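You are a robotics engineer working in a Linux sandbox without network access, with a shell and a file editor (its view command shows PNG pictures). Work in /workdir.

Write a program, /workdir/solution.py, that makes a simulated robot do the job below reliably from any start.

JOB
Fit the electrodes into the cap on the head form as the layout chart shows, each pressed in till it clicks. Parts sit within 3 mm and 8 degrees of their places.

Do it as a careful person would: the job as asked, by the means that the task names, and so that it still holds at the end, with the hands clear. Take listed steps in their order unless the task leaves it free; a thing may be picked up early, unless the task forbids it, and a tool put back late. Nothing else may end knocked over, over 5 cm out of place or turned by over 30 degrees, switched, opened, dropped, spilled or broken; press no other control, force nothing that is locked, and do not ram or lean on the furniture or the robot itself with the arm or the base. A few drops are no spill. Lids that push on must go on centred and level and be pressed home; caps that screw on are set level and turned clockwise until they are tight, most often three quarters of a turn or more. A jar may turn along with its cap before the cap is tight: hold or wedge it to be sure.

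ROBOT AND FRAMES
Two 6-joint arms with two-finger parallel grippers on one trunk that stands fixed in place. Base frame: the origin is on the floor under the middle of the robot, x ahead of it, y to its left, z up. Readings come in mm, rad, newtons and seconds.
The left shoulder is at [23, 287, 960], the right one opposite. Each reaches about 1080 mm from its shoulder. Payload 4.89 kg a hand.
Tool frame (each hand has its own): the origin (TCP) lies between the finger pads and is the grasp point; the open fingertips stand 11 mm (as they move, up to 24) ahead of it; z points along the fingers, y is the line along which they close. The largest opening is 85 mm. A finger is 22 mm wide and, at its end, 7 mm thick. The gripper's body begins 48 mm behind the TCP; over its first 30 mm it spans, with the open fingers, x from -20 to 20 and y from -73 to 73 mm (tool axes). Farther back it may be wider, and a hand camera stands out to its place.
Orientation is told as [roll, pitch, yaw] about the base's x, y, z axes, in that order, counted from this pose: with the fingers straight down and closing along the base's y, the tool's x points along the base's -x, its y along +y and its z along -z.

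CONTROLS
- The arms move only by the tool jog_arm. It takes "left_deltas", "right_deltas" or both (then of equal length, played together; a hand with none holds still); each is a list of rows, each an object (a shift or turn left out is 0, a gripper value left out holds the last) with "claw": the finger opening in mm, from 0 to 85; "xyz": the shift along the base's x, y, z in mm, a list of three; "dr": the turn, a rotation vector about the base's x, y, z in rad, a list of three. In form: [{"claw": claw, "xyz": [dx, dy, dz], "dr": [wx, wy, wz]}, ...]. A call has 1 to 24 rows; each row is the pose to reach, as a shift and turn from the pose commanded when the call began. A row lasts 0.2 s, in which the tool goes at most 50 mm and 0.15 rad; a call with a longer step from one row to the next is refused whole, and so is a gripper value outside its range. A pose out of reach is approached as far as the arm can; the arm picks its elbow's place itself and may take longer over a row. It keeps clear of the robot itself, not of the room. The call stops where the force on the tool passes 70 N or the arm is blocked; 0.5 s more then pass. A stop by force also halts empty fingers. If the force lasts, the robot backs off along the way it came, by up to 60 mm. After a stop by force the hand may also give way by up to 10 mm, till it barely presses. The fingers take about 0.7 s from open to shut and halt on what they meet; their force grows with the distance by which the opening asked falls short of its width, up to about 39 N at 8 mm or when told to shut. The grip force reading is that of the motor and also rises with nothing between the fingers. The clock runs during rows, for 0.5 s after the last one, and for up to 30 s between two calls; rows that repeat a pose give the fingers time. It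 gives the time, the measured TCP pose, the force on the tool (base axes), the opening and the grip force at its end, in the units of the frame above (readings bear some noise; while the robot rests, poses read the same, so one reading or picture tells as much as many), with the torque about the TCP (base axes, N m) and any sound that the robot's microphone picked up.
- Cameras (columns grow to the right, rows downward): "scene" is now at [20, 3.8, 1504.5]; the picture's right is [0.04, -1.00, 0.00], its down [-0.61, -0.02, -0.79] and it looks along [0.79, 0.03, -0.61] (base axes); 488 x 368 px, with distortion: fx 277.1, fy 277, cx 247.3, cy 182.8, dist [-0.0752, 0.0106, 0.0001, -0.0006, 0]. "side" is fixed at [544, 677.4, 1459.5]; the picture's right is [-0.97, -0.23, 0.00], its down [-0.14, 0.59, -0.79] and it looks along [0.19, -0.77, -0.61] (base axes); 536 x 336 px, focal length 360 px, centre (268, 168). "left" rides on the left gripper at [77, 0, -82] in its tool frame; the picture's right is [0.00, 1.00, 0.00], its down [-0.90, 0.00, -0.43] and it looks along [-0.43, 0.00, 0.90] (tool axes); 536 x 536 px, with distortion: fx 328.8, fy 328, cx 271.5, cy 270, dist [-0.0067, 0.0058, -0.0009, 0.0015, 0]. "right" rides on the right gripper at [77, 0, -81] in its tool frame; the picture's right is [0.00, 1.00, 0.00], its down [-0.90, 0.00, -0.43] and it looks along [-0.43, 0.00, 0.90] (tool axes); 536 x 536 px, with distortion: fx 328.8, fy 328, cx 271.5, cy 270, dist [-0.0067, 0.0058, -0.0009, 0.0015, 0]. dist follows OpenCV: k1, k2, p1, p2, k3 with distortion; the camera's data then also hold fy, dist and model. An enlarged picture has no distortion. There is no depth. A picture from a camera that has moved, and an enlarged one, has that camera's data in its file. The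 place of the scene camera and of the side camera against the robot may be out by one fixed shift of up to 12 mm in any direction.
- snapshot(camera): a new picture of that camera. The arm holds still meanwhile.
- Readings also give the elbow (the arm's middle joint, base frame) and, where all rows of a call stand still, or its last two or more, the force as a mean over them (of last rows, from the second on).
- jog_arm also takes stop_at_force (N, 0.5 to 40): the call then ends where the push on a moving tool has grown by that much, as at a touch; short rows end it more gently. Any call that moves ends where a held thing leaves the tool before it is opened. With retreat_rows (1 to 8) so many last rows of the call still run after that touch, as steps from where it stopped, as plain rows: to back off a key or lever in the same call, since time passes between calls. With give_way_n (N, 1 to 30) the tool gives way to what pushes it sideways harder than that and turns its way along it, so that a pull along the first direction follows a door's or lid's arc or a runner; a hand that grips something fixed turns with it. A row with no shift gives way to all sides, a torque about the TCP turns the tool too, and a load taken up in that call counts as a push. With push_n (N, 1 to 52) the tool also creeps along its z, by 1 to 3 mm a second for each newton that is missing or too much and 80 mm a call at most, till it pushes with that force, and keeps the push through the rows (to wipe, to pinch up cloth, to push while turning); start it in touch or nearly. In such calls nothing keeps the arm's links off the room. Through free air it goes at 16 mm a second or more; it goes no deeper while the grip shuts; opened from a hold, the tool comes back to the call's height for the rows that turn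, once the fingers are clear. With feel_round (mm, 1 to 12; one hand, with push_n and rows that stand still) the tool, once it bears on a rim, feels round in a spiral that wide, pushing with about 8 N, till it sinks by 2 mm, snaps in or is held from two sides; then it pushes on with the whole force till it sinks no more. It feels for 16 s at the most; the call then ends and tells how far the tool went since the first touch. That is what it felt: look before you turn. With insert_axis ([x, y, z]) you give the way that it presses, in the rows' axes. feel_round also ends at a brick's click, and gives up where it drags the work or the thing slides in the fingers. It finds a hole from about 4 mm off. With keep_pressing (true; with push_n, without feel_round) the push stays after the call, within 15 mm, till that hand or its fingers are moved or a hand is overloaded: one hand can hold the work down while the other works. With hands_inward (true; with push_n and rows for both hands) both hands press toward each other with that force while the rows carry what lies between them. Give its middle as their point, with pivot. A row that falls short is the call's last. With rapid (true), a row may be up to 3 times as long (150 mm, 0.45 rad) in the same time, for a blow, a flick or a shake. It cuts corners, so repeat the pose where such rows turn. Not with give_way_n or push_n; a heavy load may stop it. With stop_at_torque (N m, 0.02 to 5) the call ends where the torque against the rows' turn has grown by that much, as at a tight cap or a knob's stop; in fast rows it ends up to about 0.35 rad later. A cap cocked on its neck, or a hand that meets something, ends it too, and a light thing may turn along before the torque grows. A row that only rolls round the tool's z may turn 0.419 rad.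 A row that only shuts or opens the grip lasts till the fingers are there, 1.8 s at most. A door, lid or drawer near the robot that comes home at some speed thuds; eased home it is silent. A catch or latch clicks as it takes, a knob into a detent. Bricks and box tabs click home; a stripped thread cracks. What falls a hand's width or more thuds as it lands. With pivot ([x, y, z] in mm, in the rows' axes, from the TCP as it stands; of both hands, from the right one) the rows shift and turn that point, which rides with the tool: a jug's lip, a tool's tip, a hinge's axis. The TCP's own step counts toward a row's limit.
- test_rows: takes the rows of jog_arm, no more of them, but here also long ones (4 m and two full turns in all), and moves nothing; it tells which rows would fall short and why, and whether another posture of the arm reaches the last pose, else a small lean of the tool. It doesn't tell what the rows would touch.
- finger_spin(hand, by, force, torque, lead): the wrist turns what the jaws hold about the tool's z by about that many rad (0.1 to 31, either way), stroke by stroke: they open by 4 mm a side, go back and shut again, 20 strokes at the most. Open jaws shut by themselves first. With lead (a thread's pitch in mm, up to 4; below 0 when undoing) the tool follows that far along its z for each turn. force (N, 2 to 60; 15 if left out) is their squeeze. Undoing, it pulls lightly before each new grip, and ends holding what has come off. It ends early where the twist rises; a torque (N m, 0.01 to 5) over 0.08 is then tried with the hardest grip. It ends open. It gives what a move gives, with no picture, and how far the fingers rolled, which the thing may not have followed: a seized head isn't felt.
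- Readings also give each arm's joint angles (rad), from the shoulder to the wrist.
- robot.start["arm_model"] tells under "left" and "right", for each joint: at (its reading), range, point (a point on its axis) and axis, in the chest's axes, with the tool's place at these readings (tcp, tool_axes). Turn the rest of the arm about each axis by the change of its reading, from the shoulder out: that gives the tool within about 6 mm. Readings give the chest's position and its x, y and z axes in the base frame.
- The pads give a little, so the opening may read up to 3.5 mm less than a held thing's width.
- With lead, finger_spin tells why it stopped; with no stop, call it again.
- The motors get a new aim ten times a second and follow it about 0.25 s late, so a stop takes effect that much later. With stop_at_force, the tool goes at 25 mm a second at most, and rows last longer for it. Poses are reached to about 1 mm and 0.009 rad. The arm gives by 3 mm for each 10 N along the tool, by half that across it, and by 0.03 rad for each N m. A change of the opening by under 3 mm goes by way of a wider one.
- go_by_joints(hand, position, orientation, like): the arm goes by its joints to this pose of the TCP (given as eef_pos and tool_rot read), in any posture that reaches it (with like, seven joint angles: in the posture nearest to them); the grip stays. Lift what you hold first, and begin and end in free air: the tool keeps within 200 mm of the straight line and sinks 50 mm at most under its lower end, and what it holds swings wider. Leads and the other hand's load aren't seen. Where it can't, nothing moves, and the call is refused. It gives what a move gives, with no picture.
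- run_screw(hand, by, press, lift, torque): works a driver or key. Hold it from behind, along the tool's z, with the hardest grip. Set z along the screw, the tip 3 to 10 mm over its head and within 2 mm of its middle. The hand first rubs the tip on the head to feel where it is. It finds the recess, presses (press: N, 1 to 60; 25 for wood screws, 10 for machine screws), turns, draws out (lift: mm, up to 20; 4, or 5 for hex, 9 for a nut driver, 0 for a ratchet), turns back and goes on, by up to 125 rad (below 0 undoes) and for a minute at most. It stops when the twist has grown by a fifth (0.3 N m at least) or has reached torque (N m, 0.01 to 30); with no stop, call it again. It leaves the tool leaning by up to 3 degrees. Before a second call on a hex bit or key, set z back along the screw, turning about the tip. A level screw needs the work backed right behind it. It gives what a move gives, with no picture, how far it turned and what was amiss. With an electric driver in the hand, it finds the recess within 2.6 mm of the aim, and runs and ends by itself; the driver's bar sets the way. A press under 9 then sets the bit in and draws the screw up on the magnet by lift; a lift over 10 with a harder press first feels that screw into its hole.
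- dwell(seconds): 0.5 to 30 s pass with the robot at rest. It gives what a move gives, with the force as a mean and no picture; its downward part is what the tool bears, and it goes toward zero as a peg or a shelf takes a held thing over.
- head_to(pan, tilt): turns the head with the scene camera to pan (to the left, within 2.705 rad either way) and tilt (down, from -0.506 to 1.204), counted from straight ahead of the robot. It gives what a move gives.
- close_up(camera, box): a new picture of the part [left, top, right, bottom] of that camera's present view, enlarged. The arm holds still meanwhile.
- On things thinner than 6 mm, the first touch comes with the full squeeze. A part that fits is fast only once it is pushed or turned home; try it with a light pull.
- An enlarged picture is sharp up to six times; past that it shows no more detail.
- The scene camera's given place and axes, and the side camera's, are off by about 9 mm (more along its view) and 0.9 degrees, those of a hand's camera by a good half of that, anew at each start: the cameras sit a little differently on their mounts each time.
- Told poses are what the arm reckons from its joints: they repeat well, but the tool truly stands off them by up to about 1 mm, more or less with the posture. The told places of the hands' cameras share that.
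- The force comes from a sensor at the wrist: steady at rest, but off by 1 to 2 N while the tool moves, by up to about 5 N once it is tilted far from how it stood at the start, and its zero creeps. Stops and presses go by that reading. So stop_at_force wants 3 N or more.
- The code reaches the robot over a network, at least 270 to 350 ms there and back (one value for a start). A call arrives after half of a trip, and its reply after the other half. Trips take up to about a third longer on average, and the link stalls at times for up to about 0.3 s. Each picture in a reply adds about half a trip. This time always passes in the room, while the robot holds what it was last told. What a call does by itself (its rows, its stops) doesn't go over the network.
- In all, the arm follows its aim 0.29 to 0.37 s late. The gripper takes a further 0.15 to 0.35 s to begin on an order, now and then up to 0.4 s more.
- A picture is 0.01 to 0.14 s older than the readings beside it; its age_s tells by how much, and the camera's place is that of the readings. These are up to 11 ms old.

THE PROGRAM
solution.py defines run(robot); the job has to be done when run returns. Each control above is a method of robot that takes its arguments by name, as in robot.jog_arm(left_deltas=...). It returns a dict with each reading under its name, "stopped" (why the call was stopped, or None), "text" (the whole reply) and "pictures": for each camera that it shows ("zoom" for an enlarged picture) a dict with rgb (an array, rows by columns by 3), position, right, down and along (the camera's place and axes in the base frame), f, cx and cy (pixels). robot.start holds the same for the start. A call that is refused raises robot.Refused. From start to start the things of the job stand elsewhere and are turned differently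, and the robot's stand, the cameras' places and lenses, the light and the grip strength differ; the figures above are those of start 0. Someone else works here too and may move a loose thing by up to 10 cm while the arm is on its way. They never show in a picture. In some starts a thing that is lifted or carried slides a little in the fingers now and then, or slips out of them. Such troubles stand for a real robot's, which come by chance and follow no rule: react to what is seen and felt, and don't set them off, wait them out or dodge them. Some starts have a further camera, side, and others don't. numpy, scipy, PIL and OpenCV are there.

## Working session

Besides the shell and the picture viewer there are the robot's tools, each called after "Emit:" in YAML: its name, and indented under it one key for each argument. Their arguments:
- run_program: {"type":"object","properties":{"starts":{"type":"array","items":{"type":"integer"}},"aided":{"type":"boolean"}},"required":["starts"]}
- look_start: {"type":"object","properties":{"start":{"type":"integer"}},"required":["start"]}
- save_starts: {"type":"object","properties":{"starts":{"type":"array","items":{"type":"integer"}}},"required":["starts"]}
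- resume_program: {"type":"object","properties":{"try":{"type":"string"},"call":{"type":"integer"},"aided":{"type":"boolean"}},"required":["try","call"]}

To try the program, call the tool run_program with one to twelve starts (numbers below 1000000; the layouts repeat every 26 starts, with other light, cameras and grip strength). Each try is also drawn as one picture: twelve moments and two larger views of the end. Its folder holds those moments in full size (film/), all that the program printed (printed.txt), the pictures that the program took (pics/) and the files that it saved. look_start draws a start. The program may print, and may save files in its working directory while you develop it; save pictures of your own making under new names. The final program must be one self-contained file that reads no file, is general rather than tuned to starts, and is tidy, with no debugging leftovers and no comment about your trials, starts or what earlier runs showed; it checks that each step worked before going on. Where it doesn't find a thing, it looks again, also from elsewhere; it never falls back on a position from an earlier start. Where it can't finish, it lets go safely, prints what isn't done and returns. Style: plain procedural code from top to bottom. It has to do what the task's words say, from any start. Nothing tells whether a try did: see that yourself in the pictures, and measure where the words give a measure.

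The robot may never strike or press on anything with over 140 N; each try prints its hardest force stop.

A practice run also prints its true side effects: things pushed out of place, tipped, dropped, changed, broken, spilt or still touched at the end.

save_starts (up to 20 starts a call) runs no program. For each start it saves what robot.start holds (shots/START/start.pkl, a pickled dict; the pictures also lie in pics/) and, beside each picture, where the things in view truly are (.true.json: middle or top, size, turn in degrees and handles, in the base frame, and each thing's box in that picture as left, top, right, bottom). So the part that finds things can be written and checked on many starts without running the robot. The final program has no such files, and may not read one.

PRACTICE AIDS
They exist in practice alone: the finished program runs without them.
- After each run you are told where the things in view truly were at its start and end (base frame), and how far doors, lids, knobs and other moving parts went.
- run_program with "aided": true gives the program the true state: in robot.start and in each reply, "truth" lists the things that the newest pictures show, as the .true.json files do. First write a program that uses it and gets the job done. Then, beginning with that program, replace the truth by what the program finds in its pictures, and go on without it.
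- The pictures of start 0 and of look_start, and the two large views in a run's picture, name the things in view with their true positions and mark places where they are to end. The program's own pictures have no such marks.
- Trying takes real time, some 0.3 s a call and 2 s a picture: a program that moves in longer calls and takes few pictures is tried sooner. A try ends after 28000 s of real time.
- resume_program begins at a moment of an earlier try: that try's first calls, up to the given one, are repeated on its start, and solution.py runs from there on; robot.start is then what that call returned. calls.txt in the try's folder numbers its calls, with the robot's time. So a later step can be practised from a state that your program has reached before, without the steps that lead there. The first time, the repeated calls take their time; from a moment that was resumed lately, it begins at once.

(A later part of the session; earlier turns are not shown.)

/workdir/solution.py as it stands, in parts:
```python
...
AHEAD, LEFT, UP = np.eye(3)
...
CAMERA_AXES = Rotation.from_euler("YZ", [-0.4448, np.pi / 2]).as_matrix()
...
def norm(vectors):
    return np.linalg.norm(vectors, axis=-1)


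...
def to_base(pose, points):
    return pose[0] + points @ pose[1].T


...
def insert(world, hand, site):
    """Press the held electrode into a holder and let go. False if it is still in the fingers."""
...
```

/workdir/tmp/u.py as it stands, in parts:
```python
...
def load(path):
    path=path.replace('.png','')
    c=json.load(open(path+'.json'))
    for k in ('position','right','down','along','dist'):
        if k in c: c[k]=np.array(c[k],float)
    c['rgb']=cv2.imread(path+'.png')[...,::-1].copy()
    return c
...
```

Emit:
run_program:
  starts: [0,1,28,30,31,32,33,34]
  aided: true

```text
start 0: the program ran to its end; ended at 711 s after 353 calls; force stops 0; side effects: none; picture: runs/009_start0/film.png
truly, at the start (base frame, mm): cap electrode middle [695.0, -34.0, 734.0], turned -45.0 degrees; cap electrode middle [900.0, -172.0, 734.0], turned 95.0 degrees; cap electrode middle [651.0, -29.0, 734.0], turned -134.0 degrees; cap electrode middle [745.0, -164.0, 734.0], turned 142.0 degrees; cap electrode middle [626.0, -155.0, 734.0], turned -22.0 degrees; cap electrode middle [727.0, 108.0, 734.0], turned -174.0 degrees; cap electrode middle [624.0, -233.0, 734.0], turned -8.0 degrees; cap electrode middle [911.0, 122.0, 734.0], turned 47.0 degrees; cap electrode middle [682.0, 238.0, 728.0], turned 36.0 degrees; cap electrode middle [888.0, 229.0, 734.0], turned -70.0 degrees; cap electrode middle [721.0, 57.0, 734.0], turned 142.0 degrees
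truly, at the end (base frame, mm): cap electrode middle [750.0, -30.0, 935.0], turned -180.0 degrees; cap electrode middle [785.0, -30.0, 951.0], turned 20.0 degrees; cap electrode middle [825.0, -30.0, 957.0], turned -179.0 degrees; cap electrode middle [860.0, -97.0, 923.0], turned 16.0 degrees; cap electrode middle [790.0, -97.0, 923.0], turned -15.0 degrees; cap electrode middle [825.0, -67.0, 949.0], turned 80.0 degrees; cap electrode middle [825.0, -98.0, 928.0], turned -6.0 degrees; cap electrode middle [825.0, 8.0, 949.0], turned 124.0 degrees; cap electrode middle [825.0, 39.0, 928.0], turned -173.0 degrees; cap electrode middle [790.0, 37.0, 923.0], turned -85.0 degrees; cap electrode middle [860.0, 37.0, 923.0], turned -161.0 degrees
truly, parts that move: white mailer right inner wall turns from 90 (shut) to 0 (open) degrees: 0 at the start, 0 to 0 on the way, 0 at the end; white mailer right wall top turns from 90 (shut) to 0 (open) degrees: 0 at the start, 0 to 0 on the way, 0 at the end; white mailer right back ear turns from 90 (shut) to 0 (open) degrees: 0 at the start, 0 to 0 on the way, 0 at the end; white mailer right outer wall turns from 90 (shut) to 0 (open) degrees: -0 at the start, -0 to -0 on the way, -0 at the end; white mailer right lid wing turns from 90 (shut) to 0 (open) degrees: 0 at the start, 0 to 0 on the way, 0 at the end; white mailer right front ear turns from 90 (shut) to 0 (open) degrees: -0 at the start, -0 to -0 on the way, -0 at the end; electrode box catch turns from 0 (shut) to 90 (open) degrees: 0 at the start, 0 to 0 on the way, 0 at the end; electrode box lid turns from 0 (shut) to 105 (open) degrees: -0 at the start, -0 to -0 on the way, -0 at the end
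All 11 electrodes are fitted and have clicked.

start 1: the program ran to its end; ended at 615 s after 307 calls; force stops 0; side effects: none; picture: runs/009_start1/film.png
truly, at the start (base frame, mm): cap electrode middle [846.0, 214.0, 734.0], turned -129.0 degrees; cap electrode middle [882.0, 13.0, 734.0], turned 179.0 degrees; cap electrode middle [732.0, 275.0, 734.0], turned 67.0 degrees; cap electrode middle [659.0, -115.0, 734.0], turned 84.0 degrees; cap electrode middle [703.0, 51.0, 734.0], turned -27.0 degrees; cap electrode middle [844.0, 45.0, 734.0], turned 36.0 degrees; cap electrode middle [758.0, -210.0, 734.0], turned -41.0 degrees; cap electrode middle [784.0, 38.0, 734.0], turned 11.0 degrees; cap electrode middle [587.0, 76.0, 734.0], turned 90.0 degrees; cap electrode middle [631.0, -64.0, 734.0], turned 84.0 degrees; cap electrode middle [844.0, 134.0, 734.0], turned -79.0 degrees
truly, at the end (base frame, mm): cap electrode middle [700.0, -80.0, 935.0], turned -138.0 degrees; cap electrode middle [735.0, -80.0, 951.0], turned -135.0 degrees; cap electrode middle [775.0, -80.0, 957.0], turned 7.0 degrees; cap electrode middle [810.0, -147.0, 923.0], turned 6.0 degrees; cap electrode middle [775.0, -117.0, 949.0], turned 17.0 degrees; cap electrode middle [740.0, -147.0, 923.0], turned 36.0 degrees; cap electrode middle [775.0, -149.0, 928.0], turned -166.0 degrees; cap electrode middle [810.0, -13.0, 923.0], turned 136.0 degrees; cap electrode middle [740.0, -13.0, 923.0], turned 88.0 degrees; cap electrode middle [775.0, -11.0, 928.0], turned 140.0 degrees; cap electrode middle [775.0, -43.0, 949.0], turned -127.0 degrees
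truly, parts that move: white mailer right inner wall turns from 90 (shut) to 0 (open) degrees: 0 at the start, 0 to 0 on the way, 0 at the end; white mailer right wall top turns from 90 (shut) to 0 (open) degrees: 0 at the start, 0 to 0 on the way, 0 at the end; white mailer right back ear turns from 90 (shut) to 0 (open) degrees: 0 at the start, 0 to 0 on the way, 0 at the end; white mailer right lid wing turns from 90 (shut) to 0 (open) degrees: 0 at the start, 0 to 0 on the way, 0 at the end; white mailer right outer wall turns from 90 (shut) to 0 (open) degrees: -0 at the start, -0 to -0 on the way, -0 at the end; white mailer right front ear turns from 90 (shut) to 0 (open) degrees: -0 at the start, -0 to -0 on the way, -0 at the end; electrode box catch turns from 0 (shut) to 90 (open) degrees: 0 at the start, 0 to 0 on the way, 0 at the end; electrode box lid turns from 0 (shut) to 105 (open) degrees: -0 at the start, -0 to -0 on the way, -0 at the end
All 11 electrodes are fitted and have clicked.

start 28: the program ran to its end; ended at 1051 s after 488 calls; force stops 0; side effects: none; picture: runs/009_start28/film.png
truly, at the start (base frame, mm): cap electrode middle [716.0, 255.0, 734.0], turned -53.0 degrees; cap electrode middle [598.0, -22.0, 734.0], turned 10.0 degrees; cap electrode middle [714.0, 36.0, 734.0], turned 111.0 degrees; cap electrode middle [641.0, -288.0, 734.0], turned -34.0 degrees; cap electrode middle [590.0, -251.0, 734.0], turned 48.0 degrees; cap electrode middle [875.0, -306.0, 734.0], turned 83.0 degrees; cap electrode middle [608.0, -155.0, 734.0], turned -158.0 degrees; cap electrode middle [690.0, -23.0, 734.0], turned -58.0 degrees; cap electrode middle [653.0, 163.0, 734.0], turned 71.0 degrees; cap electrode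 middle [654.0, 18.0, 734.0], turned -162.0 degrees; cap electrode middle [664.0, -175.0, 734.0], turned -38.0 degrees
truly, at the end (base frame, mm): cap electrode middle [700.0, -80.0, 935.0], turned -72.0 degrees; cap electrode middle [704.0, -28.0, 736.0], turned 126.0 degrees; cap electrode middle [775.0, -80.0, 957.0], turned -54.0 degrees; cap electrode middle [810.0, -147.0, 923.0], turned 105.0 degrees; cap electrode middle [740.0, -147.0, 923.0], turned 51.0 degrees; cap electrode middle [775.0, -149.0, 928.0], turned 137.0 degrees; cap electrode middle [775.0, -117.0, 949.0], turned -131.0 degrees; cap electrode middle [740.0, -13.0, 923.0], turned 7.0 degrees; cap electrode middle [810.0, -13.0, 923.0], turned -46.0 degrees; cap electrode middle [775.0, -43.0, 949.0], turned -22.0 degrees
truly, parts that move: white mailer right inner wall turns from 90 (shut) to 0 (open) degrees: 0 at the start, 0 to 0 on the way, 0 at the end; white mailer right wall top turns from 90 (shut) to 0 (open) degrees: 0 at the start, 0 to 0 on the way, 0 at the end; white mailer right outer wall turns from 90 (shut) to 0 (open) degrees: -0 at the start, -0 to -0 on the way, -0 at the end; white mailer right back ear turns from 90 (shut) to 0 (open) degrees: 0 at the start, 0 to 0 on the way, 0 at the end; white mailer right front ear turns from 90 (shut) to 0 (open) degrees: -0 at the start, -0 to -0 on the way, -0 at the end; electrode box catch turns from 0 (shut) to 90 (open) degrees: 0 at the start, 0 to 0 on the way, 0 at the end; electrode box lid turns from 0 (shut) to 105 (open) degrees: -0 at the start, -0 to -0 on the way, -0 at the end; stapler arm turns from 0 (shut) to 9 (open) degrees: -0 at the start, -0 to -0 on the way, -0 at the end
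Not done: no yellow electrode is in FCz.

start 30: the program ran to its end; ended at 628 s after 325 calls; force stops 0; side effects: none; picture: runs/009_start30/film.png
truly, at the start (base frame, mm): cap electrode middle [735.0, 240.0, 734.0], turned 69.0 degrees; cap electrode middle [395.0, 29.0, 734.0], turned -27.0 degrees; cap electrode middle [586.0, -145.0, 734.0], turned 76.0 degrees; cap electrode middle [470.0, -22.0, 734.0], turned -3.0 degrees; cap electrode middle [594.0, 71.0, 734.0], turned -29.0 degrees; cap electrode middle [543.0, -68.0, 734.0], turned -90.0 degrees; cap electrode middle [616.0, 115.0, 734.0], turned 107.0 degrees; cap electrode middle [538.0, 27.0, 734.0], turned 121.0 degrees; cap electrode middle [502.0, 51.0, 734.0], turned -141.0 degrees; cap electrode middle [606.0, 233.0, 734.0], turned 55.0 degrees; cap electrode middle [817.0, 189.0, 734.0], turned -39.0 degrees
truly, at the end (base frame, mm): cap electrode middle [580.0, 14.0, 935.0], turned 5.0 degrees; cap electrode middle [605.0, -11.0, 951.0], turned -31.0 degrees; cap electrode middle [633.0, -39.0, 957.0], turned 60.0 degrees; cap electrode middle [560.0, -61.0, 923.0], turned -48.0 degrees; cap electrode middle [610.0, -112.0, 923.0], turned -31.0 degrees; cap electrode middle [584.0, -87.0, 928.0], turned 165.0 degrees; cap electrode middle [606.0, -65.0, 949.0], turned 168.0 degrees; cap electrode middle [705.0, -17.0, 923.0], turned 105.0 degrees; cap electrode middle [681.0, 9.0, 928.0], turned -109.0 degrees; cap electrode middle [659.0, -13.0, 949.0], turned 105.0 degrees; cap electrode middle [655.0, 33.0, 923.0], turned -37.0 degrees
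truly, parts that move: white mailer right inner wall turns from 90 (shut) to 0 (open) degrees: 0 at the start, 0 to 0 on the way, 0 at the end; white mailer right wall top turns from 90 (shut) to 0 (open) degrees: 0 at the start, 0 to 0 on the way, 0 at the end; white mailer right outer wall turns from 90 (shut) to 0 (open) degrees: -0 at the start, -0 to -0 on the way, -0 at the end; white mailer right front ear turns from 90 (shut) to 0 (open) degrees: -0 at the start, -0 to -0 on the way, -0 at the end; white mailer right back ear turns from 90 (shut) to 0 (open) degrees: 0 at the start, 0 to 0 on the way, 0 at the end; white mailer right lid wing turns from 90 (shut) to 0 (open) degrees: 0 at the start, 0 to 0 on the way, 0 at the end; electrode box catch turns from 0 (shut) to 90 (open) degrees: 0 at the start, 0 to 0 on the way, 0 at the end; electrode box lid turns from 0 (shut) to 105 (open) degrees: -0 at the start, -0 to -0 on the way, -0 at the end
All 11 electrodes are fitted and have clicked.

start 31: the program ran to its end; ended at 620 s after 305 calls; force stops 0; side effects: none; picture: runs/009_start31/film.png
truly, at the start (base frame, mm): cap electrode middle [944.0, 105.0, 734.0], turned -4.0 degrees; cap electrode middle [721.0, 20.0, 734.0], turned -23.0 degrees; cap electrode middle [778.0, 310.0, 734.0], turned -28.0 degrees; cap electrode middle [890.0, -163.0, 734.0], turned -26.0 degrees; cap electrode middle [770.0, -136.0, 734.0], turned 108.0 degrees; cap electrode middle [901.0, 110.0, 734.0], turned 49.0 degrees; cap electrode middle [637.0, -136.0, 734.0], turned -132.0 degrees; cap electrode middle [693.0, 75.0, 734.0], turned -84.0 degrees; cap electrode middle [710.0, -82.0, 734.0], turned 30.0 degrees; cap electrode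 middle [641.0, -86.0, 734.0], turned 66.0 degrees; cap electrode middle [774.0, 230.0, 734.0], turned 99.0 degrees
truly, at the end (base frame, mm): cap electrode middle [750.0, -30.0, 935.0], turned 14.0 degrees; cap electrode middle [785.0, -30.0, 951.0], turned -8.0 degrees; cap electrode middle [825.0, -30.0, 957.0], turned -74.0 degrees; cap electrode middle [825.0, -99.0, 928.0], turned -124.0 degrees; cap electrode middle [825.0, -67.0, 949.0], turned 2.0 degrees; cap electrode middle [790.0, -97.0, 923.0], turned 32.0 degrees; cap electrode middle [860.0, -97.0, 923.0], turned -178.0 degrees; cap electrode middle [790.0, 37.0, 923.0], turned -38.0 degrees; cap electrode middle [860.0, 37.0, 923.0], turned 28.0 degrees; cap electrode middle [825.0, 39.0, 928.0], turned 163.0 degrees; cap electrode middle [825.0, 7.0, 949.0], turned 147.0 degrees
truly, parts that move: white mailer right inner wall turns from 90 (shut) to 0 (open) degrees: 0 at the start, 0 to 0 on the way, 0 at the end; white mailer right wall top turns from 90 (shut) to 0 (open) degrees: 0 at the start, 0 to 0 on the way, 0 at the end; white mailer right back ear turns from 90 (shut) to 0 (open) degrees: 0 at the start, 0 to 0 on the way, 0 at the end; white mailer right lid wing turns from 90 (shut) to 0 (open) degrees: 0 at the start, 0 to 0 on the way, 0 at the end; white mailer right outer wall turns from 90 (shut) to 0 (open) degrees: -0 at the start, -0 to -0 on the way, -0 at the end; electrode box catch turns from 0 (shut) to 90 (open) degrees: 0 at the start, 0 to 0 on the way, 0 at the end; white mailer right front ear turns from 90 (shut) to 0 (open) degrees: -0 at the start, -0 to -0 on the way, -0 at the end; electrode box lid turns from 0 (shut) to 105 (open) degrees: -0 at the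 start, -0 to -0 on the way, -0 at the end
All 11 electrodes are fitted and have clicked.

start 32: the program ran to its end; ended at 921 s after 429 calls; force stops 0; side effects: cap electrode fc3 on the floor; picture: runs/009_start32/film.png
truly, at the start (base frame, mm): cap electrode middle [889.0, -211.0, 734.0], turned 122.0 degrees; cap electrode middle [910.0, -249.0, 734.0], turned -12.0 degrees; cap electrode middle [846.0, -24.0, 734.0], turned -161.0 degrees; cap electrode middle [906.0, -344.0, 734.0], turned -40.0 degrees; cap electrode middle [595.0, -99.0, 734.0], turned -60.0 degrees; cap electrode middle [610.0, -314.0, 734.0], turned -117.0 degrees; cap electrode middle [828.0, -419.0, 734.0], turned 33.0 degrees; cap electrode middle [679.0, -365.0, 734.0], turned -20.0 degrees; cap electrode middle [704.0, 52.0, 734.0], turned -73.0 degrees; cap electrode middle [858.0, -88.0, 734.0], turned -79.0 degrees; cap electrode middle [618.0, -208.0, 734.0], turned -122.0 degrees
truly, at the end (base frame, mm): cap electrode middle [700.0, -280.0, 935.0], turned -114.0 degrees; cap electrode middle [735.0, -280.0, 951.0], turned 93.0 degrees; cap electrode middle [775.0, -280.0, 957.0], turned -130.0 degrees; cap electrode middle [646.0, -289.0, 14.0], turned 145.0 degrees; cap electrode middle [775.0, -317.0, 949.0], turned -136.0 degrees; cap electrode middle [740.0, -347.0, 923.0], turned -166.0 degrees; cap electrode middle [810.0, -347.0, 923.0], turned -42.0 degrees; cap electrode middle [810.0, -213.0, 923.0], turned -24.0 degrees; cap electrode middle [740.0, -213.0, 923.0], turned -64.0 degrees; cap electrode middle [775.0, -242.0, 949.0], turned 53.0 degrees; cap electrode middle [775.0, -211.0, 928.0], turned -112.0 degrees
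truly, parts that move: white mailer front wall turns from 90 (shut) to 0 (open) degrees: 0 at the start, 0 to 0 on the way, 0 at the end; white mailer left front ear turns from 90 (shut) to 0 (open) degrees: -0 at the start, -0 to -0 on the way, -0 at the end; white mailer right front ear turns from 90 (shut) to 0 (open) degrees: -0 at the start, -0 to -0 on the way, -0 at the end; white mailer right inner wall turns from 90 (shut) to 0 (open) degrees: 0 at the start, 0 to 0 on the way, 0 at the end; white mailer right lid wing turns from 90 (shut) to 0 (open) degrees: 0 at the start, 0 to 0 on the way, 0 at the end; white mailer right back ear turns from 90 (shut) to 0 (open) degrees: 0 at the start, 0 to 0 on the way, 0 at the end; white mailer right outer wall turns from 90 (shut) to 0 (open) degrees: -0 at the start, -0 to -0 on the way, -0 at the end; white mailer lid turns from 90 (shut) to 0 (open) degrees: -0 at the start, -0 to -0 on the way, -0 at the end
Not done: no red electrode is in C3.

start 33: the program ran to its end; ended at 627 s after 326 calls; force stops 0; side effects: none; picture: runs/009_start33/film.png
truly, at the start (base frame, mm): cap electrode middle [862.0, 198.0, 734.0], turned -52.0 degrees; cap electrode middle [707.0, -193.0, 734.0], turned 66.0 degrees; cap electrode middle [655.0, -48.0, 734.0], turned -14.0 degrees; cap electrode middle [625.0, -7.0, 734.0], turned -23.0 degrees; cap electrode middle [528.0, -87.0, 734.0], turned -176.0 degrees; cap electrode middle [666.0, 51.0, 734.0], turned 94.0 degrees; cap electrode middle [697.0, -238.0, 734.0], turned -136.0 degrees; cap electrode middle [746.0, 118.0, 734.0], turned -31.0 degrees; cap electrode middle [804.0, 202.0, 734.0], turned 147.0 degrees; cap electrode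 middle [700.0, 88.0, 734.0], turned 3.0 degrees; cap electrode middle [566.0, -61.0, 734.0], turned 123.0 degrees
truly, at the end (base frame, mm): cap electrode middle [721.0, -57.0, 935.0], turned -93.0 degrees; cap electrode middle [746.0, -82.0, 951.0], turned 94.0 degrees; cap electrode middle [774.0, -110.0, 957.0], turned -58.0 degrees; cap electrode middle [702.0, -132.0, 923.0], turned -26.0 degrees; cap electrode middle [748.0, -136.0, 949.0], turned 155.0 degrees; cap electrode middle [752.0, -182.0, 923.0], turned 19.0 degrees; cap electrode middle [726.0, -158.0, 928.0], turned 165.0 degrees; cap electrode middle [801.0, -83.0, 949.0], turned -30.0 degrees; cap electrode middle [797.0, -37.0, 923.0], turned 157.0 degrees; cap electrode middle [823.0, -61.0, 928.0], turned 0.0 degrees; cap electrode middle [847.0, -87.0, 923.0], turned -31.0 degrees
truly, parts that move: electrode box catch turns from 0 (shut) to 90 (open) degrees: 0 at the start, 0 to 0 on the way, 0 at the end; electrode box lid turns from 0 (shut) to 105 (open) degrees: -0 at the start, -0 to -0 on the way, -0 at the end; white mailer right inner wall turns from 90 (shut) to 0 (open) degrees: 0 at the start, 0 to 0 on the way, 0 at the end; white mailer right wall top turns from 90 (shut) to 0 (open) degrees: 0 at the start, 0 to 0 on the way, 0 at the end; white mailer right front ear turns from 90 (shut) to 0 (open) degrees: -0 at the start, -0 to -0 on the way, -0 at the end; white mailer right outer wall turns from 90 (shut) to 0 (open) degrees: -0 at the start, -0 to -0 on the way, -0 at the end; white mailer right back ear turns from 90 (shut) to 0 (open) degrees: 0 at the start, 0 to 0 on the way, 0 at the end; white mailer right lid wing turns from 90 (shut) to 0 (open) degrees: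 0 at the start, 0 to 0 on the way, 0 at the end
All 11 electrodes are fitted and have clicked.

start 34: the program ran to its end; ended at 645 s after 323 calls; force stops 0; side effects: none; picture: runs/009_start34/film.png
truly, at the start (base frame, mm): cap electrode middle [647.0, 193.0, 734.0], turned 178.0 degrees; cap electrode middle [620.0, 308.0, 734.0], turned 109.0 degrees; cap electrode middle [824.0, 411.0, 734.0], turned -31.0 degrees; cap electrode middle [572.0, 258.0, 734.0], turned -17.0 degrees; cap electrode middle [659.0, 19.0, 734.0], turned 46.0 degrees; cap electrode middle [850.0, 182.0, 734.0], turned -170.0 degrees; cap electrode middle [714.0, 163.0, 734.0], turned -71.0 degrees; cap electrode middle [535.0, 513.0, 734.0], turned -126.0 degrees; cap electrode middle [522.0, 447.0, 734.0], turned 179.0 degrees; cap electrode middle [766.0, 381.0, 734.0], turned -98.0 degrees; cap electrode middle [630.0, 385.0, 734.0], turned -180.0 degrees
truly, at the end (base frame, mm): cap electrode middle [650.0, 270.0, 935.0], turned -20.0 degrees; cap electrode middle [685.0, 270.0, 951.0], turned 108.0 degrees; cap electrode middle [725.0, 270.0, 957.0], turned 14.0 degrees; cap electrode middle [725.0, 233.0, 949.0], turned -60.0 degrees; cap electrode middle [725.0, 202.0, 928.0], turned -68.0 degrees; cap electrode middle [760.0, 203.0, 923.0], turned 27.0 degrees; cap electrode middle [690.0, 203.0, 923.0], turned 173.0 degrees; cap electrode middle [690.0, 337.0, 923.0], turned -132.0 degrees; cap electrode middle [725.0, 308.0, 949.0], turned -138.0 degrees; cap electrode middle [725.0, 339.0, 928.0], turned 5.0 degrees; cap electrode middle [760.0, 337.0, 923.0], turned -87.0 degrees
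truly, parts that move: white mailer right inner wall turns from 90 (shut) to 0 (open) degrees: 0 at the start, 0 to 0 on the way, 0 at the end; white mailer right wall top turns from 90 (shut) to 0 (open) degrees: 0 at the start, 0 to 0 on the way, 0 at the end; electrode box catch turns from 0 (shut) to 90 (open) degrees: 0 at the start, 0 to 0 on the way, 0 at the end; white mailer right outer wall turns from 90 (shut) to 0 (open) degrees: -0 at the start, -0 to -0 on the way, -0 at the end; white mailer right front ear turns from 90 (shut) to 0 (open) degrees: -0 at the start, -0 to -0 on the way, -0 at the end; white mailer right back ear turns from 90 (shut) to 0 (open) degrees: 0 at the start, 0 to 0 on the way, 0 at the end; white mailer right lid wing turns from 90 (shut) to 0 (open) degrees: 0 at the start, 0 to 0 on the way, 0 at the end; electrode box lid turns from 0 (shut) to 105 (open) degrees: -0 at the start, -0 to -0 on the way, -0 at the end
All 11 electrodes are fitted and have clicked.
```

```bash
cd /workdir && for s in 0 1 28 30 31 32 33 34; do echo "== $s"; grep "PLAN\|LOST\|short\|>>" runs/009_start$s/notes.txt | sed -e 's/ *>> jog_arm None//; s/\[\]//; s/PLAN/\n&/' | cut -c1-70 | tr '\n' '|' | sed 's/|\([0-9]*\) |PLAN/\n\1/g' | cut -c1-200; echo; done
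```

```text
== 0
46 |PLAN left blue -15. 0.39 0.6 C2|62 snap |64 short 0.1 1
71 left blue 0. 0. 0.47 FC4|86 snap |87 short 0.37 1
95 right red -15. 1.19 2.61 C1|111 snap |112 short -0.41 1
120 left blue -15. 0.39 0.72 CP4|135 snap |136 short 0.45 1
142 left green -15. 0.39 0.73 Cz|157 snap |158 short 0.33 1
165 left orange -30. 0.79 1.27 Fz|181 snap |182 short -0.4 1
188 right red 0. 0. 0.89 FC3|205 snap |206 short -1.22 1
213 right red -15. 0.39 2.04 CP3|230 snap |231 short -0.38 1
239 right yellow 0. 0. 0.4 FCz|255 snap |257 short 0.08 1
264 right red 0. 0. 0.86 C3|279 snap |280 short -0.5 1
305 left blue 60. 2. 2.63 {'colour': 'blue', 'centre': array([639.086
329 left blue 0. 0. 0.86 C4|344 snap |345 short 0.36 1|

== 1
50 |PLAN left blue 0. 0. 0.26 C2|65 snap |66 short -0.18 1
72 left orange 0. 0. 0.16 Fz|87 snap |88 short 0.14 1
94 left green -15. 0.39 0.56 Cz|109 snap |110 short -0.05 1
115 left red -30. 0.79 1.4 C1|131 snap |133 short -0.01 1
140 left blue 0. 0. 0.47 FC4|155 snap |156 short -0.41 1
163 left red -30. 0.79 1.21 FC3|179 snap |181 short 0.33 1
190 left blue -15. 0.39 0.8 CP4|206 snap |207 short -0.85 1
214 left yellow -15. 0.39 0.97 FCz|230 snap |231 short 0.29 1
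237 left blue -15. 0.39 1.25 C4|252 snap |253 short -0.44 1
261 right red -30. 0.79 1.12 CP3|276 snap |277 short 0.64 1
282 right red -15. 0.39 1.69 C3|299 snap |300 short 0.39 1|

== 28
54 |PLAN right blue -15. 0.39 0.56 C2|69 snap |70 short -0.09 1
76 right red 0. 0. 0.26 C1|91 snap |92 short 0.16 1
99 right blue -15. 0.39 0.78 FC4
109 right blue -15. 0.39 1.04 FC4|125 snap |126 short 0.34 1
135 left orange 0. 0. 0.16 Fz|150 snap |151 short -0.47 1
158 left green -15. 0.39 1.26 Cz
164 left blue 60. 2. 4.12 {'colour': 'blue', 'centre': array([588.891
189 left blue 0. 0. 0.46 CP4|204 snap |205 short 0.12 1
214 left yellow 0. 0. 0.27 FCz|222    >> jog_arm stopped in row 10 (left hand): the held thing left t|222 LOST|229 NO |PLAN
233 right red 0. 0. 0.46 FC3|248 snap |249 short -0.5 1
255 right red 15. 0.39 1.25 CP3|271 snap |272 short -0.25 1
281 right red 0. 0. 0.93 C3|297 snap |298 short -0.5 1
305 right green -15. 0.39 1.72 Cz|322 snap |323 short 0.48 1
332 left blue 60. 2. 3.11 {'colour': 'blue', 'centre': array([589.281
357 left blue 0. 0. 0.86 C4|372 snap |373 short 0.27 1|

== 30
63 |PLAN left blue 0. 0. 0.29 C2|78 snap |80 short 0.63 1
88 left orange 0. 0. 0.19 Fz|102 snap |103 short 0.54 1
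110 left blue 0. 0. 0.44 FC4|124 snap |126 short 1.33 1
134 left red 0. 0. 0.38 C1|149 snap |150 short -0.54 1
159 left red -30. 0.79 1.26 CP3|175 snap |176 short -1.35 1
185 left blue -15. 0.39 1.01 C4|200 snap |201 short 1.35 1
208 left yellow 0. 0. 0.37 FCz|223 snap |224 short 0.25 1
230 left blue -30. 0.79 1.81 CP4|246 snap |247 short 1.32 1
254 left red 0. 0. 0.49 FC3|269 snap |270 short -0.76 1
277 left red -30. 0.79 1.93 C3|293 snap |294 short -0.56 1
302 right green -15. 0.39 0.93 Cz|317 snap |318 short 0.29 1|

== 31
49 |PLAN left orange -15. 0.39 0.71 Fz|65 snap |65 short 0.55 1
73 left red -30. 0.79 1.14 FC3|89 snap |90 short -0.81 1
97 left blue 0. 0. 0.39 C2|112 snap |113 short 0.39 1
119 left green -15. 0.39 0.63 Cz|134 snap |135 short -0.08 1
140 left blue 0. 0. 0.49 FC4|155 snap |156 short 0.94 1
163 left yellow -30. 0.79 1.37 FCz|179 snap |180 short 0.16 1
186 left blue -15. 0.39 0.97 CP4|202 snap |203 short 0.57 1
211 left blue 0. 0. 0.92 C4|227 snap |228 short 0.58 1
235 right red -15. 0.39 0.75 C1|250 snap |251 short 0.07 1
259 right red -15. 0.39 0.69 CP3|274 snap |275 short -0.29 1
280 right red -15. 0.39 1.11 C3|296 snap |297 short 0.14 1|

== 32
60 |PLAN right green 0. 0. 0.36 Cz|75 snap |76 short 0.11 1
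82 right blue -15. 0.39 0.92 C2|99 snap |101 short 0.67 1
109 right blue 0. 0. 0.45 FC4|123 snap |123 short 2.93 1
130 right red 0. 0. 0.32 C1|145 snap |146 short -0.33 1
153 right orange -15. 0.39 2.39 Fz|170 snap |171 short 0. 1
177 right blue 0. 0. 0.89 C4|192 snap |193 short 0.51 1
198 right yellow -15. 0.39 3.53 FCz|216 snap |217 short -0.01 1
228 right red -15. 0.39 1.09 CP3|237    >> jog_arm stopped in row 12 (right hand): the held thing left |237 LOST|238 thud, thud 
242 right blue -30. 0.79 1.17 CP4|257 snap |258 short 0.79 1
266 right red 0. 0. 0.52 FC3|281 snap |282 short -0.36 1
290 right red -15. 0.39 0.77 CP3|305 snap |306 short -0.42 1|

== 33
54 |PLAN right yellow -30. 0.79 1.12 FCz|70 snap |71 short -0.46 1
78 right red 0. 0. 0.24 C1|93 snap |94 short 0.07 1
101 right red 0. 0. 0.46 CP3|115 snap |117 short 0.87 1
124 right blue -30. 0.79 1. C2|140 snap |142 short -0.36 1
151 left blue -15. 0.39 0.74 FC4|166 snap |167 short -1.34 1
174 left orange 0. 0. 0.15 Fz|189 snap |190 short -1.03 1
199 left blue -30. 0.79 1.26 C4|215 snap |215 short -0.93 1
223 left red 0. 0. 0.47 FC3|238 snap |239 short 0.35 1
246 left green -15. 0.39 1.11 Cz|262 snap |264 short -0.16 1
271 left blue 45. 1.18 2.7 CP4|286 snap |287 short 2.27 1
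294 right red 180. 2. 2.35 {'colour': 'red', 'centre': array([575.524
302 right red 0. 0. 1.34 C3|317 snap |318 short 0.39 1|

== 34
53 |PLAN left red -15. 0.39 0.59 C1|69 snap |70 short 0.05 1
77 left yellow -30. 0.79 1.46 FCz|93 snap |94 short -0.22 1
100 left blue 0. 0. 0.26 C2|115 snap |116 short -0.37 1
125 left blue 0. 0. 0.45 FC4|140 snap |141 short -0.77 1
146 left blue 0. 0. 0.76 CP4|162 snap |163 short -0.7 1
171 left green 0. 0. 0.49 Cz|186 snap |187 short 0.08 1
193 left blue -15. 0.39 1.22 C4|210 snap |211 short -0.82 1
220 left orange -30. 0.79 1.48 Fz|237 snap |238 short 0.03 1
245 left red -15. 0.39 1.22 CP3|262 snap |263 short 0.63 1
273 right red -30. 0.79 1.26 FC3|288 snap |289 short 0.18 1
296 right red -15. 0.39 1.69 C3|313 snap |314 short 0.59 1|
```

```bash
cd /workdir && cat > tmp/inhand.py <<'E'
import sys; sys.path.insert(0,'tmp'); sys.path.insert(0,'.')
from u import *
import solution as S
np.set_printoptions(precision=1,suppress=True,linewidth=200)
for a in sys.argv[1:]:
    d=glob.glob('runs/'+a)[0]; L=pickle.load(open(d+'/log.pkl','rb')); print('==',a)
    for i,e in enumerate(L,1):
        if e['call']!='close_up' or 'world' not in e: continue
        w=pickle.loads(e['world']); h=e['args']['camera']
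        if h not in S.SIDE or not w['held'][h]: continue
        p=e['pics']['zoom']; R=np.array([p['right'],p['down'],p['along']]).T@S.CAMERA_AXES.T; tool=(np.array(p['position'])-R@S.CAMERA_PLACE,R)
        T=[t for t in e.get('truth',[]) if t['name']=='cap electrode']
        H=w['held'][h]; c=S.to_base(tool,H['centre']-4.5*H['axis'])
        if not T: print(i,'none'); continue
        t=min(T,key=lambda t:S.norm(t['centre']-c))
        print(i,h[0],H['colour'][0],'grip tilt %.0f'%np.degrees(np.arctan2(H['axis'][0],-H['axis'][2])),'off',(t['centre']-c)@R,'tilt',t['tilt'],'vs %.0f'%np.degrees(np.arccos((R@H['axis'])[2])),'g',np.round(-S.UP@R,2))
E
python3 tmp/inhand.py 009_start28 009_start32 009_start30 009_start33 009_start0
```

```text
== 009_start28
63 r b grip tilt -15 off [-0.5 -1.1 -0.2] tilt 23 vs 23 g [-0.   0.3  1. ]
85 r r grip tilt -0 off [-0.4 -0.5  0.3] tilt 23 vs 23 g [ 0.3 -0.3  0.9]
119 r b grip tilt -15 off [-1.4 -0.7  0.6] tilt 50 vs 50 g [-0.2  0.7  0.7]
144 l o grip tilt 0 off [-0.8  1.3  0.6] tilt 35 vs 35 g [ 0.6 -0.1  0.8]
174 l b grip tilt 60 off [ 0.5 -1.6 -1.8] tilt 0 vs 0 g [-0.9 -0.   0.5]
198 l b grip tilt 0 off [-0.5  0.3 -2.3] tilt 50 vs 50 g [-0.4  0.7  0.6]
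242 r r grip tilt 0 off [-0.6 -0.3  0.3] tilt 50 vs 50 g [ 0.4 -0.7  0.6]
265 r r grip tilt 15 off [ 1.1 -0.6 -0.1] tilt 50 vs 50 g [0.5 0.4 0.8]
291 r r grip tilt -0 off [-0.3 -0.1 -0.7] tilt 46 vs 47 g [-0.  -0.7  0.7]
316 r g grip tilt -15 off [-0.2 -1.1  0.2] tilt 0 vs 0 g [0.3 0.  1. ]
344 l b grip tilt 60 off [-1.9 -1.4 -0.6] tilt 0 vs 1 g [-0.9  0.   0.5]
366 l b grip tilt -0 off [-1.   1.  -1.3] tilt 47 vs 47 g [-0.   0.7  0.7]
== 009_start32
69 r g grip tilt -0 off [ 0.1  0.7 -0.4] tilt 0 vs 0 g [ 0. -0.  1.]
93 r b grip tilt -15 off [-1.3  0.6  0.3] tilt 23 vs 23 g [-0.1  0.2  1. ]
118 r b grip tilt -0 off [-0.9  1.2 -0.5] tilt 51 vs 51 g [-0.2  0.7  0.6]
139 r r grip tilt -0 off [-0.1  0.2  0.6] tilt 23 vs 23 g [-0.3 -0.2  0.9]
164 r o grip tilt -14 off [0.1 0.7 0.7] tilt 35 vs 35 g [0.8 0.  0.7]
186 r b grip tilt 0 off [-0.1  0.9 -1.1] tilt 47 vs 47 g [-0.   0.7  0.7]
210 r y grip tilt -15 off [0.3 1.1 0.1] tilt 16 vs 16 g [0.5 0.  0.9]
251 r b grip tilt -30 off [-0.8  1.   0.2] tilt 50 vs 50 g [-0.1  0.6  0.8]
275 r r grip tilt -0 off [0.4 0.5 0.3] tilt 50 vs 50 g [-0.2 -0.7  0.6]
299 r r grip tilt -15 off [0.5 0.3 0.4] tilt 50 vs 50 g [-0.5 -0.4  0.8]
== 009_start30
72 l b grip tilt 0 off [-0.4  2.7  0.3] tilt 23 vs 23 g [-0.3  0.3  0.9]
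97 l o grip tilt -0 off [1.1 1.9 0.1] tilt 34 vs 35 g [0.6 0.1 0.8]
119 l b grip tilt -0 off [-0.5  1.7 -0.5] tilt 50 vs 50 g [-0.3  0.7  0.6]
143 l r grip tilt 0 off [-0.1  1.8  1. ] tilt 22 vs 22 g [ 0.3 -0.3  0.9]
169 l r grip tilt -30 off [2.6 0.2 1.2] tilt 50 vs 50 g [-0.3 -0.3  0.9]
194 l b grip tilt -15 off [-0.6  2.  -0.5] tilt 47 vs 47 g [-0.3  0.6  0.8]
217 l y grip tilt -0 off [1.9 1.5 0.8] tilt 16 vs 16 g [ 0.3 -0.   1. ]
240 l b grip tilt -30 off [-0.9  2.3  0.1] tilt 50 vs 50 g [-0.1  0.6  0.8]
263 l r grip tilt 0 off [1.3 1.  1.3] tilt 52 vs 50 g [ 0.4 -0.7  0.6]
287 l r grip tilt -30 off [ 1.4 -0.   1.7] tilt 47 vs 47 g [ 0.1 -0.7  0.7]
311 r g grip tilt -15 off [ 0.   0.9 -0.8] tilt 0 vs 1 g [ 0.3 -0.   1. ]
== 009_start33
64 r y grip tilt -30 off [ 1.4 -0.8 -0.6] tilt 16 vs 16 g [0.3 0.2 0.9]
87 r r grip tilt 0 off [-0.  -1.5 -1. ] tilt 23 vs 23 g [ 0.3 -0.3  0.9]
110 r r grip tilt 0 off [-0.7 -1.7 -0.4] tilt 50 vs 50 g [ 0.3 -0.7  0.6]
134 r b grip tilt -30 off [-0.7 -1.7  0.6] tilt 23 vs 23 g [0.2 0.3 0.9]
160 l b grip tilt -15 off [-0.5 -1.2  0.1] tilt 50 vs 50 g [-0.1  0.7  0.7]
183 l o grip tilt -0 off [-1.3 -1.1  0.9] tilt 35 vs 35 g [0.6 0.1 0.8]
208 l b grip tilt -30 off [-0.4 -1.   0. ] tilt 46 vs 47 g [-0.1  0.6  0.8]
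232 l r grip tilt -0 off [-1.4 -1.2 -0.5] tilt 50 vs 50 g [ 0.4 -0.7  0.6]
256 l g grip tilt -15 off [-1.3 -0.7  0.2] tilt 0 vs nan g [ 0.3 -0.   1. ]
281 l b grip tilt 45 off [-0.6  0.2  2.7] tilt 50 vs 50 g [-0.3 -0.8  0.6]
311 r r grip tilt -0 off [-1.3 -0.4 -1. ] tilt 47 vs 47 g [-0.1 -0.7  0.7]
== 009_start0
56 l b grip tilt -15 off [-2.   0.3  0.2] tilt 23 vs 23 g [-0.   0.3  1. ]
80 l b grip tilt -0 off [-1.3  1.2 -0.9] tilt 51 vs 50 g [0.4 0.7 0.6]
105 r r grip tilt -15 off [-0.   0.1  0.4] tilt 23 vs 23 g [-0.  -0.3  1. ]
129 l b grip tilt -15 off [-1.3  0.2 -0.5] tilt 50 vs 50 g [-0.5  0.4  0.8]
151 l g grip tilt -15 off [0.3 1.1 0.6] tilt 0 vs 1 g [0.3 0.  1. ]
175 l o grip tilt -30 off [ 1.3 -0.1 -0.2] tilt 34 vs 34 g [ 0.1 -0.4  0.9]
199 r r grip tilt 0 off [-0.5 -0.3  0.2] tilt 50 vs 50 g [ 0.4 -0.7  0.6]
224 r r grip tilt -15 off [-0.2 -0.2  1.5] tilt 50 vs 50 g [-0.5 -0.4  0.8]
249 r y grip tilt 0 off [0.9 0.  1. ] tilt 16 vs 16 g [ 0.3 -0.   1. ]
273 r r grip tilt -0 off [-0.3 -0.5  0.5] tilt 47 vs 47 g [-0.  -0.7  0.7]
315 l b grip tilt 60 off [-0.4  0.  -0.8] tilt 0 vs nan g [-0.9  0.   0.5]
338 l b grip tilt -0 off [-1.2  0.4 -1. ] tilt 46 vs 46 g [-0.   0.7  0.7]/workdir/tmp/inhand.py:16: RuntimeWarning: invalid value encountered in arccos
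  print(i,h[0],H['colour'][0],'grip tilt %.0f'%np.degrees(np.arctan2(H['axis'][0],-H['axis'][2])),'off',(t['centre']-c)@R,'tilt',t['tilt'],'vs %.0f'%np.degrees(np.arccos((R@H['axis'])[2])),'g',np.round(-S.UP@R,2))
```

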